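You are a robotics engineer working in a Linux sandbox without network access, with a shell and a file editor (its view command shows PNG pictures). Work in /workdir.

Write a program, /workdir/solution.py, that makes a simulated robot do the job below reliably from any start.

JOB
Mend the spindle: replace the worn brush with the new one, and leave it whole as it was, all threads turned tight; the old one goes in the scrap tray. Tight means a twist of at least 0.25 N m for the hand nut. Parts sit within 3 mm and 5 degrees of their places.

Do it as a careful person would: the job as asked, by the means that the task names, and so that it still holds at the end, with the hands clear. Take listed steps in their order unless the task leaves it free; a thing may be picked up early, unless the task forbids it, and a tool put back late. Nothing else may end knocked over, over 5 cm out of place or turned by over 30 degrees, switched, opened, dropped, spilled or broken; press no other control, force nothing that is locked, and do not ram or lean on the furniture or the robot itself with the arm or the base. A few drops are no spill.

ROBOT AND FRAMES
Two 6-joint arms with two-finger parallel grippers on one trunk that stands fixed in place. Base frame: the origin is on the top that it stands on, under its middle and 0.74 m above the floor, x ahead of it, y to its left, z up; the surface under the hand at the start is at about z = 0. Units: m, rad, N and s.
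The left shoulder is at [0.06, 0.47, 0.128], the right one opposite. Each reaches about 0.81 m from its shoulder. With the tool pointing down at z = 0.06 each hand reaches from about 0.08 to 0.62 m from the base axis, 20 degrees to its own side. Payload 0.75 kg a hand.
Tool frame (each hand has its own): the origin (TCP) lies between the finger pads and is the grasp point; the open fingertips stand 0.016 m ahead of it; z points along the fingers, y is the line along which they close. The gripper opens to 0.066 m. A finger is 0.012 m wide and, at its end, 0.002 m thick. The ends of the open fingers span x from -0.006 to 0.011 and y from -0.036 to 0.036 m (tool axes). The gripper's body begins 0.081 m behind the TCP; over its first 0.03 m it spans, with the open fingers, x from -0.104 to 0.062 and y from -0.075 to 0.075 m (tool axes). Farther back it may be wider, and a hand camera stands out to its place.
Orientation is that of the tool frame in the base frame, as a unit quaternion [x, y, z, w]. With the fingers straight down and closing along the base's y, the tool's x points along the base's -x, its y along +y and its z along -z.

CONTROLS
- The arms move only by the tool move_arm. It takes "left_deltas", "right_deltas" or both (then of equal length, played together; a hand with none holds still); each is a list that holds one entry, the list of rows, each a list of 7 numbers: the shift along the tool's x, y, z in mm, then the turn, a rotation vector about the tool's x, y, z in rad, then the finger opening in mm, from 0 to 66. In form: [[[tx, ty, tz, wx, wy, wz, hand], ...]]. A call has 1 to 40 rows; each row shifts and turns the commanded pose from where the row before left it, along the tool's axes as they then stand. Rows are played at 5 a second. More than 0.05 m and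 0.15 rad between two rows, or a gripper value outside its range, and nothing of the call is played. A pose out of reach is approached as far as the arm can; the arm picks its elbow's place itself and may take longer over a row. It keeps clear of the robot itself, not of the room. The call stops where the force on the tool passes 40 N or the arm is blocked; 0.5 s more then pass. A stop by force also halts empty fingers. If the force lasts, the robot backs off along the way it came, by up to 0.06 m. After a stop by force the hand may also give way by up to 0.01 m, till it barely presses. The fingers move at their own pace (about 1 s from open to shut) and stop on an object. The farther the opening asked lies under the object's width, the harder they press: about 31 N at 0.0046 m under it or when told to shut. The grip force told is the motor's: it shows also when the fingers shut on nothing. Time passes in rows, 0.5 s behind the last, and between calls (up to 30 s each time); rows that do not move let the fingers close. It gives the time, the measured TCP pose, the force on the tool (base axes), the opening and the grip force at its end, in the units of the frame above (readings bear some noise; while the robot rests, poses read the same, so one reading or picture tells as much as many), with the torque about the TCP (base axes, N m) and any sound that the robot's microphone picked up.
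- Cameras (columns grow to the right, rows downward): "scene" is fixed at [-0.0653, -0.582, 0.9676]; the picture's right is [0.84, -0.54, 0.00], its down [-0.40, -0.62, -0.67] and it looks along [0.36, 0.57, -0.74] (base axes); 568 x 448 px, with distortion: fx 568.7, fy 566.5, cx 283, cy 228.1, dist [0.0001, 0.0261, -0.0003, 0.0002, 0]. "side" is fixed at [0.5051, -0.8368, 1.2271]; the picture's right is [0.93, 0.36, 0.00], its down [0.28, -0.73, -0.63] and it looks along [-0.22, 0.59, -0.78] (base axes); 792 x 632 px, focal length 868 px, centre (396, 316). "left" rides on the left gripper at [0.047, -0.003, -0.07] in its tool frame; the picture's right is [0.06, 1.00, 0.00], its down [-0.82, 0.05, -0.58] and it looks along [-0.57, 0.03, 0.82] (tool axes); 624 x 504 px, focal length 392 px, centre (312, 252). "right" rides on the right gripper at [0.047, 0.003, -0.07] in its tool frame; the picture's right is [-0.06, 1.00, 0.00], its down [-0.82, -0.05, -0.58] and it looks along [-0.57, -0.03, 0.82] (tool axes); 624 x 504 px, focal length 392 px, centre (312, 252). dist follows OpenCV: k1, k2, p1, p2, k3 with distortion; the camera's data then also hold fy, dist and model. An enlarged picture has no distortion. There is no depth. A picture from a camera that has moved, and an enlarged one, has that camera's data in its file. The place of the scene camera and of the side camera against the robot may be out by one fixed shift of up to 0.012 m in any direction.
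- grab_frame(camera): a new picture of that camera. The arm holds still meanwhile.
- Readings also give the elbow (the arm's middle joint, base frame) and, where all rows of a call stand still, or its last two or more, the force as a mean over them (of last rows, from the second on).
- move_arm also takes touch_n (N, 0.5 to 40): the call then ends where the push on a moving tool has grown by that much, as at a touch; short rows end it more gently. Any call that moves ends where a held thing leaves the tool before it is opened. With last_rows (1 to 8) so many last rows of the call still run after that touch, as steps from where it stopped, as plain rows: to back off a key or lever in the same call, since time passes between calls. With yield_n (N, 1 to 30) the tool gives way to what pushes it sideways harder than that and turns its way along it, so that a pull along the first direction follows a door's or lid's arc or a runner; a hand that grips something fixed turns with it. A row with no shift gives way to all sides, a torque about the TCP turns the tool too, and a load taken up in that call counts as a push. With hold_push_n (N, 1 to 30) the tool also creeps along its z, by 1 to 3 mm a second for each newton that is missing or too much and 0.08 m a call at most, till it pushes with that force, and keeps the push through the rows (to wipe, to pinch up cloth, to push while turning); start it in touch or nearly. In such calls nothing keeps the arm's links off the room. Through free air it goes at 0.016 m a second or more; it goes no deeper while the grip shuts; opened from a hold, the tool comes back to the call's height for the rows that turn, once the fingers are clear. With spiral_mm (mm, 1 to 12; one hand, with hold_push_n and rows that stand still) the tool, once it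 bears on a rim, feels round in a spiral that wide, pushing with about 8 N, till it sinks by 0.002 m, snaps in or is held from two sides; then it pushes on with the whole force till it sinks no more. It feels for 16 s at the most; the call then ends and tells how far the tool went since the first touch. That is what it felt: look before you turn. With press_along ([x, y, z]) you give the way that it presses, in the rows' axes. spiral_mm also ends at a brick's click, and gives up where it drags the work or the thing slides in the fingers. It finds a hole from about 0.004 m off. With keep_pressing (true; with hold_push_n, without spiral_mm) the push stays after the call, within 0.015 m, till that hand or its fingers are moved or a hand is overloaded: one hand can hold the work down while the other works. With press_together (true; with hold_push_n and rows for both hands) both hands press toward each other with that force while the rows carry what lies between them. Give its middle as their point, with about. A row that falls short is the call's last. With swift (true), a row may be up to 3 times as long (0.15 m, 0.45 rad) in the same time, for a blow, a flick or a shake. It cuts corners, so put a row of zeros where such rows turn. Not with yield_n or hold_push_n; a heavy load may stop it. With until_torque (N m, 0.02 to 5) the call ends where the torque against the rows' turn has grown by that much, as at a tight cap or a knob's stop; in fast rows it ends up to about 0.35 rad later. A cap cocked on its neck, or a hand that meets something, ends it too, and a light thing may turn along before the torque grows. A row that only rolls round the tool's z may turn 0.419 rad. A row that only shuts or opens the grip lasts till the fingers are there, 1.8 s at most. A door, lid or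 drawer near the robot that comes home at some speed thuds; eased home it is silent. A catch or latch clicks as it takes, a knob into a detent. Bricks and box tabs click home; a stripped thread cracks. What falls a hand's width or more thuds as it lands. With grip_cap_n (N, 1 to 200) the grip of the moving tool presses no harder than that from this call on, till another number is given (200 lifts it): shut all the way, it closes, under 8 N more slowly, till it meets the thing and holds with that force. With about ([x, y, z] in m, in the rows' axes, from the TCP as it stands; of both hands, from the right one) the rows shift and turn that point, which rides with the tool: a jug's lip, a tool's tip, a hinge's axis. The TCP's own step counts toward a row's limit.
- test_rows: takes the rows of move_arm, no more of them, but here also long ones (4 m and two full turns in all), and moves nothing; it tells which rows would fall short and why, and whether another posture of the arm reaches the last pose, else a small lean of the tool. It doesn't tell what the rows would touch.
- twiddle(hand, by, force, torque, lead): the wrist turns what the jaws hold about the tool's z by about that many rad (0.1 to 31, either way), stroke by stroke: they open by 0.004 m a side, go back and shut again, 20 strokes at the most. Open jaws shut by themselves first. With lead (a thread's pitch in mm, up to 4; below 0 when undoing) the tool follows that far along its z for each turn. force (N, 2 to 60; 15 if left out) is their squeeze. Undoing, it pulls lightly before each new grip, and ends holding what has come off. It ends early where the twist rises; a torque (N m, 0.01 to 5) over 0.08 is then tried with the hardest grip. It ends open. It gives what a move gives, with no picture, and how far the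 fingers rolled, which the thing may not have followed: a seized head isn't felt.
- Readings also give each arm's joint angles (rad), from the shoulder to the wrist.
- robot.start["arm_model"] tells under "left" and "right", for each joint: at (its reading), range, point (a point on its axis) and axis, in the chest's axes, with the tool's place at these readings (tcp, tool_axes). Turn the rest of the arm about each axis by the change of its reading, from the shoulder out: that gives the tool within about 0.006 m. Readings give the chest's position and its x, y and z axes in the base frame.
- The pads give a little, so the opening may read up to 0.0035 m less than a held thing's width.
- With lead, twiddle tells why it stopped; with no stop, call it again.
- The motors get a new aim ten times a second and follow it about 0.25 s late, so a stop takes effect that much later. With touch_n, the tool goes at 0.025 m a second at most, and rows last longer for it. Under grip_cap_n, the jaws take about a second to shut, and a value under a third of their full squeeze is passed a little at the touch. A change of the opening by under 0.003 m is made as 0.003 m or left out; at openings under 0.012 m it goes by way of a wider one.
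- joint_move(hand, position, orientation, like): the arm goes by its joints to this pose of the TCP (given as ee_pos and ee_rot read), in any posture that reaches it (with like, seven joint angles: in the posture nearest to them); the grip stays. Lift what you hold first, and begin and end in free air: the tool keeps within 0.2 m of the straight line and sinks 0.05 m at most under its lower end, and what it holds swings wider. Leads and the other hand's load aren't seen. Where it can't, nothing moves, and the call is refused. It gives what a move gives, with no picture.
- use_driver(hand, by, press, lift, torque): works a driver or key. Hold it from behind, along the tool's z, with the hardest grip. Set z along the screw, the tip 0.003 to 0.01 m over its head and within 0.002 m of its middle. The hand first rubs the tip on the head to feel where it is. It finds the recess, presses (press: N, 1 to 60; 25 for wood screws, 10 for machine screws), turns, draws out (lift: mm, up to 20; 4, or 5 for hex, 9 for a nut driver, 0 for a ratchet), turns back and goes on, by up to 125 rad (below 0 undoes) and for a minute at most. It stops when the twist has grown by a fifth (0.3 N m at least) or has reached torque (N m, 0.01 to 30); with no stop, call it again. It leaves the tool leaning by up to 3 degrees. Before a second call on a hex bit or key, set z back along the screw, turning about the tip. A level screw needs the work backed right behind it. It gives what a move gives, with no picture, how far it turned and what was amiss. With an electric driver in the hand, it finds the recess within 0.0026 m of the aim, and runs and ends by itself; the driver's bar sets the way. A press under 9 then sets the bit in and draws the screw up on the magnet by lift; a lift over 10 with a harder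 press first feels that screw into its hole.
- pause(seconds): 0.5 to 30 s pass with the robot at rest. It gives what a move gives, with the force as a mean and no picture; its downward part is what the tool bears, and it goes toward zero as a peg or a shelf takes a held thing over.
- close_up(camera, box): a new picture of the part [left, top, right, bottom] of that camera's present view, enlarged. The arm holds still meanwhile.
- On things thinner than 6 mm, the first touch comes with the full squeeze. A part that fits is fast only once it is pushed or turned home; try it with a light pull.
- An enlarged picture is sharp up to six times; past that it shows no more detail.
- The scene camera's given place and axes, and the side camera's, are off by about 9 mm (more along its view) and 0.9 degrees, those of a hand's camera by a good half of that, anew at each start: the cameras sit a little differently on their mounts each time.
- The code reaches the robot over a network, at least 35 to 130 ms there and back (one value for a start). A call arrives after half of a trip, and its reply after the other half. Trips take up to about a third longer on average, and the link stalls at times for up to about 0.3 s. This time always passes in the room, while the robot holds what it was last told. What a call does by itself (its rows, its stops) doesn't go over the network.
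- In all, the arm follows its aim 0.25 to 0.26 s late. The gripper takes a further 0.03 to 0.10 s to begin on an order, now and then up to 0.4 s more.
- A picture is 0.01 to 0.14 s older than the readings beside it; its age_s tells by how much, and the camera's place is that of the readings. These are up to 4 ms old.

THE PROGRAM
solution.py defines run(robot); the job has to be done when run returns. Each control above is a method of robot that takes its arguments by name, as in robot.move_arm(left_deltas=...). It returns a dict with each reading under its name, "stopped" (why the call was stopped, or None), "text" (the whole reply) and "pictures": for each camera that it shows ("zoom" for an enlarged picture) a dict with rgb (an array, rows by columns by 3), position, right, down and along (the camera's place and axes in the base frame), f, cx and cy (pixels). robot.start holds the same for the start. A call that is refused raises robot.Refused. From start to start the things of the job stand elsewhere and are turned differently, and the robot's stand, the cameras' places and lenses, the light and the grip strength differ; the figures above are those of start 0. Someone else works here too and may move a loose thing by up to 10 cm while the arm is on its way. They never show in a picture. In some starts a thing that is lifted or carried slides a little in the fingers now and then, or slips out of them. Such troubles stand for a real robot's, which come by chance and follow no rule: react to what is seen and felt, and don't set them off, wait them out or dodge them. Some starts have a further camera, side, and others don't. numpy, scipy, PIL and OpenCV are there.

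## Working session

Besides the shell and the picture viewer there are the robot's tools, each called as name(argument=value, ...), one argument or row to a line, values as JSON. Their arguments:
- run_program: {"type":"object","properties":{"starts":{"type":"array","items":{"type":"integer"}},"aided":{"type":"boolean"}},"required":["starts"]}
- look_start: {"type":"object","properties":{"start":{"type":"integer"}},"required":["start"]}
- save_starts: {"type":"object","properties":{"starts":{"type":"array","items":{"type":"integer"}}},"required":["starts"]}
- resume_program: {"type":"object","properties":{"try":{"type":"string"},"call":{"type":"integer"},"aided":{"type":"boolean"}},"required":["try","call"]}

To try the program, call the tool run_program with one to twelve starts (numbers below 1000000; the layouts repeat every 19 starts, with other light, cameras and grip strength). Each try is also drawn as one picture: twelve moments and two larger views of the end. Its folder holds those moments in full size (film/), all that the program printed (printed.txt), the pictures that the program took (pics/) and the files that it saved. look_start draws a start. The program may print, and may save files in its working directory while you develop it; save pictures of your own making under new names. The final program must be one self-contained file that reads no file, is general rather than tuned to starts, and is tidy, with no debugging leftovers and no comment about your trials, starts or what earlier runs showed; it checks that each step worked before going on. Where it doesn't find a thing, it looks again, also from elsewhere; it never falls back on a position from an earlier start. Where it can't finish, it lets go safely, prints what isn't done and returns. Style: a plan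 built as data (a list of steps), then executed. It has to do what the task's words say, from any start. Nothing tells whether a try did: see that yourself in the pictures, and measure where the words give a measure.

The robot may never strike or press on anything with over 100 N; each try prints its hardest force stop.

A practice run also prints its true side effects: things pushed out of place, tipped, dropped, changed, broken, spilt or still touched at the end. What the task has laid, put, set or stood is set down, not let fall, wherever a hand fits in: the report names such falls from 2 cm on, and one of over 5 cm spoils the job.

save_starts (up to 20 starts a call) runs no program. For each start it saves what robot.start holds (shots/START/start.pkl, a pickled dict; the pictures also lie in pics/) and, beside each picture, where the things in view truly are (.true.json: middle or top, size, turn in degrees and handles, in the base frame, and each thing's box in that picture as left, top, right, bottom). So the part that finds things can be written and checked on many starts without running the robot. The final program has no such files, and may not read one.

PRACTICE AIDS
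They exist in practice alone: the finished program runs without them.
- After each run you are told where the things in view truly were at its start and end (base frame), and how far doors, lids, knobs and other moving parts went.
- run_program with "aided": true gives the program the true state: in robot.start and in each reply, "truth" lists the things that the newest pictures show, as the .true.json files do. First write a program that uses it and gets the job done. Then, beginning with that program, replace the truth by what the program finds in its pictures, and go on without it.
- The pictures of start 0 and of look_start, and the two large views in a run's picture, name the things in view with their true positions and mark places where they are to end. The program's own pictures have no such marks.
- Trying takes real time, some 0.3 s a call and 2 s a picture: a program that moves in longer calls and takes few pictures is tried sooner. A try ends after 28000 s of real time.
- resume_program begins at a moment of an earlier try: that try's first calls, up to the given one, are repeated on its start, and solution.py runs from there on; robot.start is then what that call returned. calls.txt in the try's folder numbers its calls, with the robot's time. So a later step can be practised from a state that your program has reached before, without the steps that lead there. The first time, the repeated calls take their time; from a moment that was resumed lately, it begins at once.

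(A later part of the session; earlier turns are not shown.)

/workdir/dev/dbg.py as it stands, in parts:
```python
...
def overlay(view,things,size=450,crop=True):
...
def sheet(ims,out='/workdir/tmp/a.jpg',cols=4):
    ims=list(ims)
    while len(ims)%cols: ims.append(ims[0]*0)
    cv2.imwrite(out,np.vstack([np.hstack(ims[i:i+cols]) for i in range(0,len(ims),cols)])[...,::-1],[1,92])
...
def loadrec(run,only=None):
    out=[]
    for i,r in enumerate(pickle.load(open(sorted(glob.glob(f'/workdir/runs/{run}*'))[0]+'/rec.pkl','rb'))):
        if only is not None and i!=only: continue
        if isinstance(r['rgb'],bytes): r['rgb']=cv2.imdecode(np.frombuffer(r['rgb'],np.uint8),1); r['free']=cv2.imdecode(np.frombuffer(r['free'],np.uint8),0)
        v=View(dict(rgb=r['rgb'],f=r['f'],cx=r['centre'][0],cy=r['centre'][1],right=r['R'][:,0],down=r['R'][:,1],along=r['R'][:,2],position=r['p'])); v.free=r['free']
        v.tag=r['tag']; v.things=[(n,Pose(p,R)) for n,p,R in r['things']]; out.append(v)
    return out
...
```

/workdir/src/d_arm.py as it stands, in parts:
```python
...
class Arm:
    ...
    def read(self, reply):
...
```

run_program(
  starts=[2,4,7,8,12,13,16,17],
  aided=true,
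)

```text
start 2: the program ran to its end; ended at 1905 s after 551 calls; force stops 0; side effects: none; picture: runs/043_start2/film.png
truly, at the start (base frame, m): new brush middle [0.325, 0.06, 0.016], turned -37.0 degrees; felt disc middle [0.23, 0.2, 0.1], turned -90.0 degrees; cotton mop middle [0.23, 0.2, 0.131], turned -90.0 degrees; clamp flange middle [0.23, 0.2, 0.155], turned -90.0 degrees; hand nut middle [0.23, 0.2, 0.174], turned -90.0 degrees; worn brush middle [0.23, 0.2, 0.056], turned -90.0 degrees; scrap tray top [0.39, -0.175, 0.004], turned -90.0 degrees; leaflet middle [0.6, 0.108, 0.133], turned -88.0 degrees; scrap tray middle [0.39, -0.175, 0.013], turned -90.0 degrees
truly, at the end (base frame, m): new brush middle [0.134, -0.151, 0.016], turned -93.0 degrees; spacer middle [0.23, 0.2, 0.078], turned -90.0 degrees; felt disc middle [0.15, 0.004, 0.016], turned -61.0 degrees; cotton mop middle [0.401, 0.408, 0.016], turned -71.0 degrees; clamp flange middle [0.303, 0.498, 0.009], turned 0.0 degrees; hand nut middle [0.295, 0.399, 0.011], turned -174.0 degrees; worn brush middle [0.23, 0.2, 0.056], turned -90.0 degrees; scrap tray top [0.39, -0.175, 0.004], turned -90.0 degrees; scrap tray middle [0.39, -0.175, 0.013], turned -90.0 degrees
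UPSET new brush ([210, -110, 51], 90)
Trying to recover new brush: the fingers did not close on the rim of the new brush. @78
Trying to recover new brush: the fingers did not close on the rim of the new brush. @98
Trying to recover new brush: the new brush was not found. @137
AFTER new brush ([134, -151, 16], 0)
UPSET clamp flange ([158, 3, 9], 180)
AFTER clamp flange ([303, 498, 9], 0)
UPSET cotton mop ([157, -14, 16], 180)
Trying to recover cotton mop: forced. @370
Trying to recover cotton mop: the cotton mop is not where it lay. @381
Trying to recover cotton mop: the fingers did not close on the rim of the cotton mop. @396
AFTER cotton mop ([401, 408, 16], 0)
UPSET felt disc ([124, -29, 51], 90)
Trying to recover felt disc: the fingers did not close on the rim of the felt disc. @475
Trying to recover felt disc: no finger fits under the rim of the felt disc. @484
Trying to recover felt disc: the fingers did not close on the rim of the felt disc. @497
AFTER felt disc ([150, 4, 16], 0)
The spindle is mended. @551

start 4: the program ran to its end; ended at 1312 s after 394 calls; force stops 0; side effects: none; picture: runs/043_start4/film.png
truly, at the start (base frame, m): new brush middle [0.307, -0.217, 0.016], turned 39.0 degrees; felt disc middle [0.23, 0.2, 0.1], turned -90.0 degrees; cotton mop middle [0.23, 0.2, 0.131], turned -90.0 degrees; clamp flange middle [0.23, 0.2, 0.155], turned -90.0 degrees; hand nut middle [0.23, 0.2, 0.174], turned -90.0 degrees; worn brush middle [0.23, 0.2, 0.056], turned -90.0 degrees; scrap tray top [0.255, -0.008, 0.004], turned 147.0 degrees; leaflet middle [0.541, 0.092, 0.133], turned -102.0 degrees; scrap tray middle [0.255, -0.008, 0.013], turned 147.0 degrees
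truly, at the end (base frame, m): new brush middle [0.171, -0.162, -0.008], turned 172.0 degrees; spacer middle [0.23, 0.2, 0.078], turned -90.0 degrees; felt disc middle [0.389, 0.342, 0.016], turned -23.0 degrees; cotton mop middle [0.434, 0.472, 0.016], turned 53.0 degrees; clamp flange middle [0.302, 0.503, 0.009], turned 167.0 degrees; hand nut middle [0.278, 0.4, 0.011], turned -174.0 degrees; worn brush middle [0.23, 0.2, 0.056], turned -90.0 degrees; scrap tray top [0.255, -0.008, 0.004], turned 147.0 degrees; leaflet middle [0.589, 0.058, 0.133], turned -104.0 degrees; scrap tray middle [0.255, -0.008, 0.013], turned 147.0 degrees
UPSET new brush None
Trying to recover new brush: no finger fits under the rim of the new brush. @59
Trying to recover new brush: no finger fits under the rim of the new brush. @67
Trying to recover new brush: no finger fits under the rim of the new brush. @75
Trying to recover new brush: no finger fits under the rim of the new brush. @83
AFTER new brush ([171, -169, -8], 167)
UPSET clamp flange ([401, 478, 9], 180)
Trying to recover clamp flange: the clamp flange slipped out of the fingers. @199
AFTER clamp flange ([302, 503, 9], 0)
UPSET cotton mop ([418, 430, 51], 90)
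Trying to recover cotton mop: forced. @266
Trying to recover cotton mop: the cotton mop is not where it lay. @275
Trying to recover cotton mop: no finger fits under the rim of the cotton mop. @283
Trying to recover cotton mop: no finger fits under the rim of the cotton mop. @291
AFTER cotton mop ([451, 300, -7], 167)
Trying to upset felt disc: the felt disc slipped out of the fingers. @318
UPSET felt disc ([408, 418, 51], 90)
Trying to recover felt disc: the fingers did not close on the rim of the felt disc. @351
Trying to recover felt disc: the felt disc did not come to rest as it should. @373
AFTER felt disc ([389, 342, 16], 0)
The spindle is mended. @394

start 7: the program ran to its end; ended at 1582 s after 404 calls; force stops 0; side effects: none; picture: runs/043_start7/film.png
truly, at the start (base frame, m): new brush middle [0.319, -0.258, 0.016], turned -3.0 degrees; felt disc middle [0.28, 0.1, 0.1], turned -90.0 degrees; cotton mop middle [0.28, 0.1, 0.131], turned -90.0 degrees; clamp flange middle [0.28, 0.1, 0.155], turned -90.0 degrees; hand nut middle [0.28, 0.1, 0.174], turned -90.0 degrees; worn brush middle [0.28, 0.1, 0.056], turned -90.0 degrees; scrap tray top [0.234, -0.073, 0.004], turned -137.0 degrees; scrap tray middle [0.234, -0.073, 0.013], turned -137.0 degrees; leaflet middle [0.544, -0.014, 0.133], turned -103.0 degrees
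truly, at the end (base frame, m): new brush middle [0.15, -0.188, 0.051], turned 72.0 degrees; spacer middle [0.28, 0.1, 0.078], turned -90.0 degrees; felt disc middle [0.296, 0.397, 0.016], turned -65.0 degrees; cotton mop middle [0.672, 0.268, 0.016], turned 6.0 degrees; clamp flange middle [0.129, 0.244, 0.009], turned 86.0 degrees; hand nut middle [0.238, 0.306, 0.011], turned 159.0 degrees; worn brush middle [0.28, 0.1, 0.056], turned -90.0 degrees; scrap tray top [0.234, -0.073, 0.004], turned -137.0 degrees; scrap tray middle [0.234, -0.073, 0.013], turned -137.0 degrees
UPSET new brush ([150, -188, 51], 90)
Trying to recover new brush: the new brush is not where it lay. @77
Trying to recover new brush: the new brush is not where it lay. @96
Trying to recover new brush: the new brush is not where it lay. @113
Trying to recover new brush: the new brush is not where it lay. @145
AFTER new brush ([150, -188, 51], 90)
UPSET clamp flange None
AFTER clamp flange ([129, 244, 9], 0)
UPSET cotton mop ([417, 279, -6], 180)
Trying to recover cotton mop: no finger fits under the rim of the cotton mop. @310
Trying to recover cotton mop: no finger fits under the rim of the cotton mop. @317
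Trying to recover cotton mop: no finger fits under the rim of the cotton mop. @324
Trying to recover cotton mop: no finger fits under the rim of the cotton mop. @331
AFTER cotton mop None
UPSET felt disc None
AFTER felt disc ([296, 397, 16], 0)
The spindle is mended. @404

start 8: the program ran to its end; ended at 1077 s after 400 calls; force stops 1, the hardest at 293 N; side effects: none; picture: runs/043_start8/film.png
truly, at the start (base frame, m): new brush middle [0.245, 0.022, 0.016], turned 102.0 degrees; felt disc middle [0.28, 0.15, 0.1], turned -90.0 degrees; cotton mop middle [0.28, 0.15, 0.131], turned -90.0 degrees; clamp flange middle [0.28, 0.15, 0.155], turned -90.0 degrees; hand nut middle [0.28, 0.15, 0.174], turned -90.0 degrees; worn brush middle [0.28, 0.15, 0.056], turned -90.0 degrees; scrap tray top [0.44, -0.225, 0.004], turned -90.0 degrees; leaflet middle [0.561, 0.117, 0.133], turned -95.0 degrees; scrap tray middle [0.44, -0.225, 0.013], turned -90.0 degrees
truly, at the end (base frame, m): 
UPSET new brush ([217, -267, 16], 0)
AFTER new brush ([168, -157, 16], 0)
Trying to upset clamp flange: the fingers did not close on the clamp flange. @152
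Trying to upset clamp flange: the left hand can't reach [0.43 0.5  0.07]. @169
Trying to upset clamp flange: the fingers did not close on the clamp flange. @182
Trying to upset clamp flange: the fingers did not close on the clamp flange. @196
AFTER clamp flange ([292, 460, 9], 0)
UPSET cotton mop ([99, -52, 51], 90)
Trying to recover cotton mop: forced. @276
Trying to recover cotton mop: the fingers did not close on the rim of the cotton mop. @291
Trying to recover cotton mop: the left hand can't reach [0.14 0.03 0.11]. @307
Trying to recover cotton mop: the cotton mop is not where it lay. @317
AFTER cotton mop None
UPSET felt disc None
Trying to recover felt disc: the felt disc did not come to rest as it should. @375
AFTER felt disc None
The spindle is mended. @400

start 12: the program ran to its end; ended at 969 s after 327 calls; force stops 0; side effects: none; picture: runs/043_start12/film.png
truly, at the start (base frame, m): new brush middle [0.351, -0.013, 0.016], turned -12.0 degrees; felt disc middle [0.28, 0.1, 0.1], turned -90.0 degrees; cotton mop middle [0.28, 0.1, 0.131], turned -90.0 degrees; clamp flange middle [0.28, 0.1, 0.155], turned -90.0 degrees; hand nut middle [0.28, 0.1, 0.174], turned -90.0 degrees; worn brush middle [0.28, 0.1, 0.056], turned -90.0 degrees; scrap tray top [0.2, -0.205, 0.004], turned -77.0 degrees; scrap tray middle [0.2, -0.205, 0.013], turned -77.0 degrees; leaflet middle [0.578, 0.035, 0.133], turned -90.0 degrees
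truly, at the end (base frame, m): new brush middle [0.372, -0.352, 0.016], turned 99.0 degrees; spacer middle [0.28, 0.1, 0.078], turned -90.0 degrees; felt disc middle [0.486, 0.417, -0.006], turned -93.0 degrees; cotton mop middle [0.364, 0.3, 0.016], turned -3.0 degrees; clamp flange middle [0.294, 0.394, 0.009], turned 95.0 degrees; hand nut middle [0.243, 0.309, 0.011], turned 160.0 degrees; worn brush middle [0.28, 0.1, 0.056], turned -90.0 degrees; scrap tray top [0.2, -0.205, 0.004], turned -77.0 degrees; scrap tray middle [0.2, -0.205, 0.013], turned -77.0 degrees
UPSET new brush ([395, -316, 16], 180)
AFTER new brush ([372, -352, 16], 0)
UPSET clamp flange ([398, 372, 9], 180)
AFTER clamp flange ([294, 394, 9], 0)
UPSET cotton mop ([377, 312, 16], 0)
AFTER cotton mop ([364, 300, 16], 0)
UPSET felt disc ([426, 402, 51], 90)
Trying to recover felt disc: the fingers did not close on the rim of the felt disc. @303
Trying to recover felt disc: no finger fits under the rim of the felt disc. @311
Trying to recover felt disc: no finger fits under the rim of the felt disc. @318
Trying to recover felt disc: no finger fits under the rim of the felt disc. @325
AFTER felt disc ([486, 417, -8], 180)
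The spindle is mended. @327

start 13: the program ran to its end; ended at 1202 s after 392 calls; force stops 0; side effects: none; picture: runs/043_start13/film.png
truly, at the start (base frame, m): new brush middle [0.085, -0.163, 0.016], turned 70.0 degrees; felt disc middle [0.28, 0.15, 0.1], turned -90.0 degrees; cotton mop middle [0.28, 0.15, 0.131], turned -90.0 degrees; clamp flange middle [0.28, 0.15, 0.155], turned -90.0 degrees; hand nut middle [0.28, 0.15, 0.174], turned -90.0 degrees; worn brush middle [0.28, 0.15, 0.056], turned -90.0 degrees; scrap tray top [0.44, -0.225, 0.004], turned -90.0 degrees; leaflet middle [0.582, 0.103, 0.133], turned -95.0 degrees; scrap tray middle [0.44, -0.225, 0.013], turned -90.0 degrees
truly, at the end (base frame, m): new brush middle [0.201, -0.189, -0.006], turned 7.0 degrees; spacer middle [0.28, 0.15, 0.078], turned -91.0 degrees; felt disc middle [0.281, 0.575, 0.016], turned -40.0 degrees; cotton mop middle [0.383, 0.374, 0.016], turned -46.0 degrees; clamp flange middle [0.303, 0.46, 0.009], turned 82.0 degrees; hand nut middle [0.278, 0.36, 0.011], turned 175.0 degrees; worn brush middle [0.28, 0.15, 0.056], turned -91.0 degrees; scrap tray top [0.44, -0.225, 0.004], turned -90.0 degrees
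UPSET new brush None
Trying to recover new brush: no finger fits under the rim of the new brush. @59
Trying to recover new brush: no finger fits under the rim of the new brush. @66
Trying to recover new brush: no finger fits under the rim of the new brush. @73
Trying to recover new brush: no finger fits under the rim of the new brush. @80
AFTER new brush None
Trying to upset clamp flange: the clamp flange slipped out of the fingers. @170
UPSET clamp flange ([399, 485, 9], 180)
Trying to recover clamp flange: the left hand was stopped: stopped in row 7 (left hand): the held thing left the tool; the commanded pose is now the m @203
Trying to recover clamp flange: the clamp flange did not come to rest as it should. @217
AFTER clamp flange ([305, 460, 9], 0)
UPSET cotton mop ([424, 429, 51], 90)
AFTER cotton mop None
UPSET felt disc ([369, 451, 27], 14)
AFTER felt disc ([281, 575, 16], 0)
The spindle is mended. @392

start 16: the program ran to its end; ended at 1186 s after 352 calls; force stops 0; side effects: bf brush does not stay where it was left; picture: runs/043_start16/film.png
truly, at the start (base frame, m): new brush middle [0.186, -0.096, 0.016], turned -150.0 degrees; felt disc middle [0.28, 0.15, 0.1], turned -90.0 degrees; cotton mop middle [0.28, 0.15, 0.131], turned -90.0 degrees; clamp flange middle [0.28, 0.15, 0.155], turned -90.0 degrees; hand nut middle [0.28, 0.15, 0.174], turned -90.0 degrees; worn brush middle [0.28, 0.15, 0.056], turned -90.0 degrees; scrap tray top [0.44, -0.225, 0.004], turned -90.0 degrees; leaflet middle [0.507, 0.119, 0.133], turned -80.0 degrees; scrap tray middle [0.44, -0.225, 0.013], turned -90.0 degrees
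truly, at the end (base frame, m): 
UPSET new brush ([226, -215, -6], 180)
Trying to recover new brush: no finger fits under the rim of the new brush. @57
Trying to recover new brush: no finger fits under the rim of the new brush. @65
Trying to recover new brush: no finger fits under the rim of the new brush. @73
Trying to recover new brush: no finger fits under the rim of the new brush. @81
AFTER new brush None
UPSET clamp flange ([502, 489, 9], 180)
AFTER clamp flange ([301, 521, 9], 0)
UPSET cotton mop ([375, 393, 16], 0)
AFTER cotton mop ([400, 461, 16], 0)
UPSET felt disc ([375, 590, 51], 90)
Trying to recover felt disc: the fingers did not close on the rim of the felt disc. @325
Trying to recover felt disc: no finger fits under the rim of the felt disc. @333
Trying to recover felt disc: no finger fits under the rim of the felt disc. @340
Trying to recover felt disc: no finger fits under the rim of the felt disc. @347
AFTER felt disc None
The spindle is mended. @352

start 17: the program ran to its end; ended at 3915 s after 608 calls; force stops 0; side effects: none; picture: runs/043_start17/film.png
truly, at the start (base frame, m): new brush middle [0.211, 0.005, 0.016], turned 142.0 degrees; felt disc middle [0.28, 0.15, 0.1], turned -90.0 degrees; cotton mop middle [0.28, 0.15, 0.131], turned -90.0 degrees; clamp flange middle [0.28, 0.15, 0.155], turned -90.0 degrees; hand nut middle [0.28, 0.15, 0.174], turned -90.0 degrees; worn brush middle [0.28, 0.15, 0.056], turned -90.0 degrees; scrap tray top [0.24, -0.192, 0.004], turned -95.0 degrees; leaflet middle [0.528, 0.108, 0.133], turned -107.0 degrees; scrap tray middle [0.24, -0.192, 0.013], turned -95.0 degrees
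truly, at the end (base frame, m): 
UPSET new brush ([356, -381, -7], 180)
Trying to recover new brush: the new brush is not where it lay. @55
Trying to recover new brush: the new brush was not found. @87
Trying to recover new brush: the new brush was not found. @119
Trying to recover new brush: the new brush was not found. @152
AFTER new brush ([708, -552, 1], 81)
UPSET clamp flange ([427, 476, 9], 180)
Trying to recover clamp flange: forced. @249
Trying to recover clamp flange: the clamp flange is not where it lay. @257
AFTER clamp flange ([301, 463, 9], 0)
Trying to upset cotton mop: the cotton mop slipped out of the fingers. @316
UPSET cotton mop ([423, 453, 51], 90)
Trying to recover cotton mop: the fingers did not close on the rim of the cotton mop. @348
Trying to recover cotton mop: the cotton mop was not found. @407
Trying to recover cotton mop: the cotton mop was not found. @476
Trying to recover cotton mop: the cotton mop was not found. @538
AFTER cotton mop ([316, 844, -8], 33)
UPSET felt disc ([444, 430, 51], 90)
Trying to recover felt disc: the fingers did not close on the rim of the felt disc. @581
Trying to recover felt disc: no finger fits under the rim of the felt disc. @589
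Trying to recover felt disc: no finger fits under the rim of the felt disc. @596
Trying to recover felt disc: no finger fits under the rim of the felt disc. @603
AFTER felt disc None
The spindle is mended. @608
```

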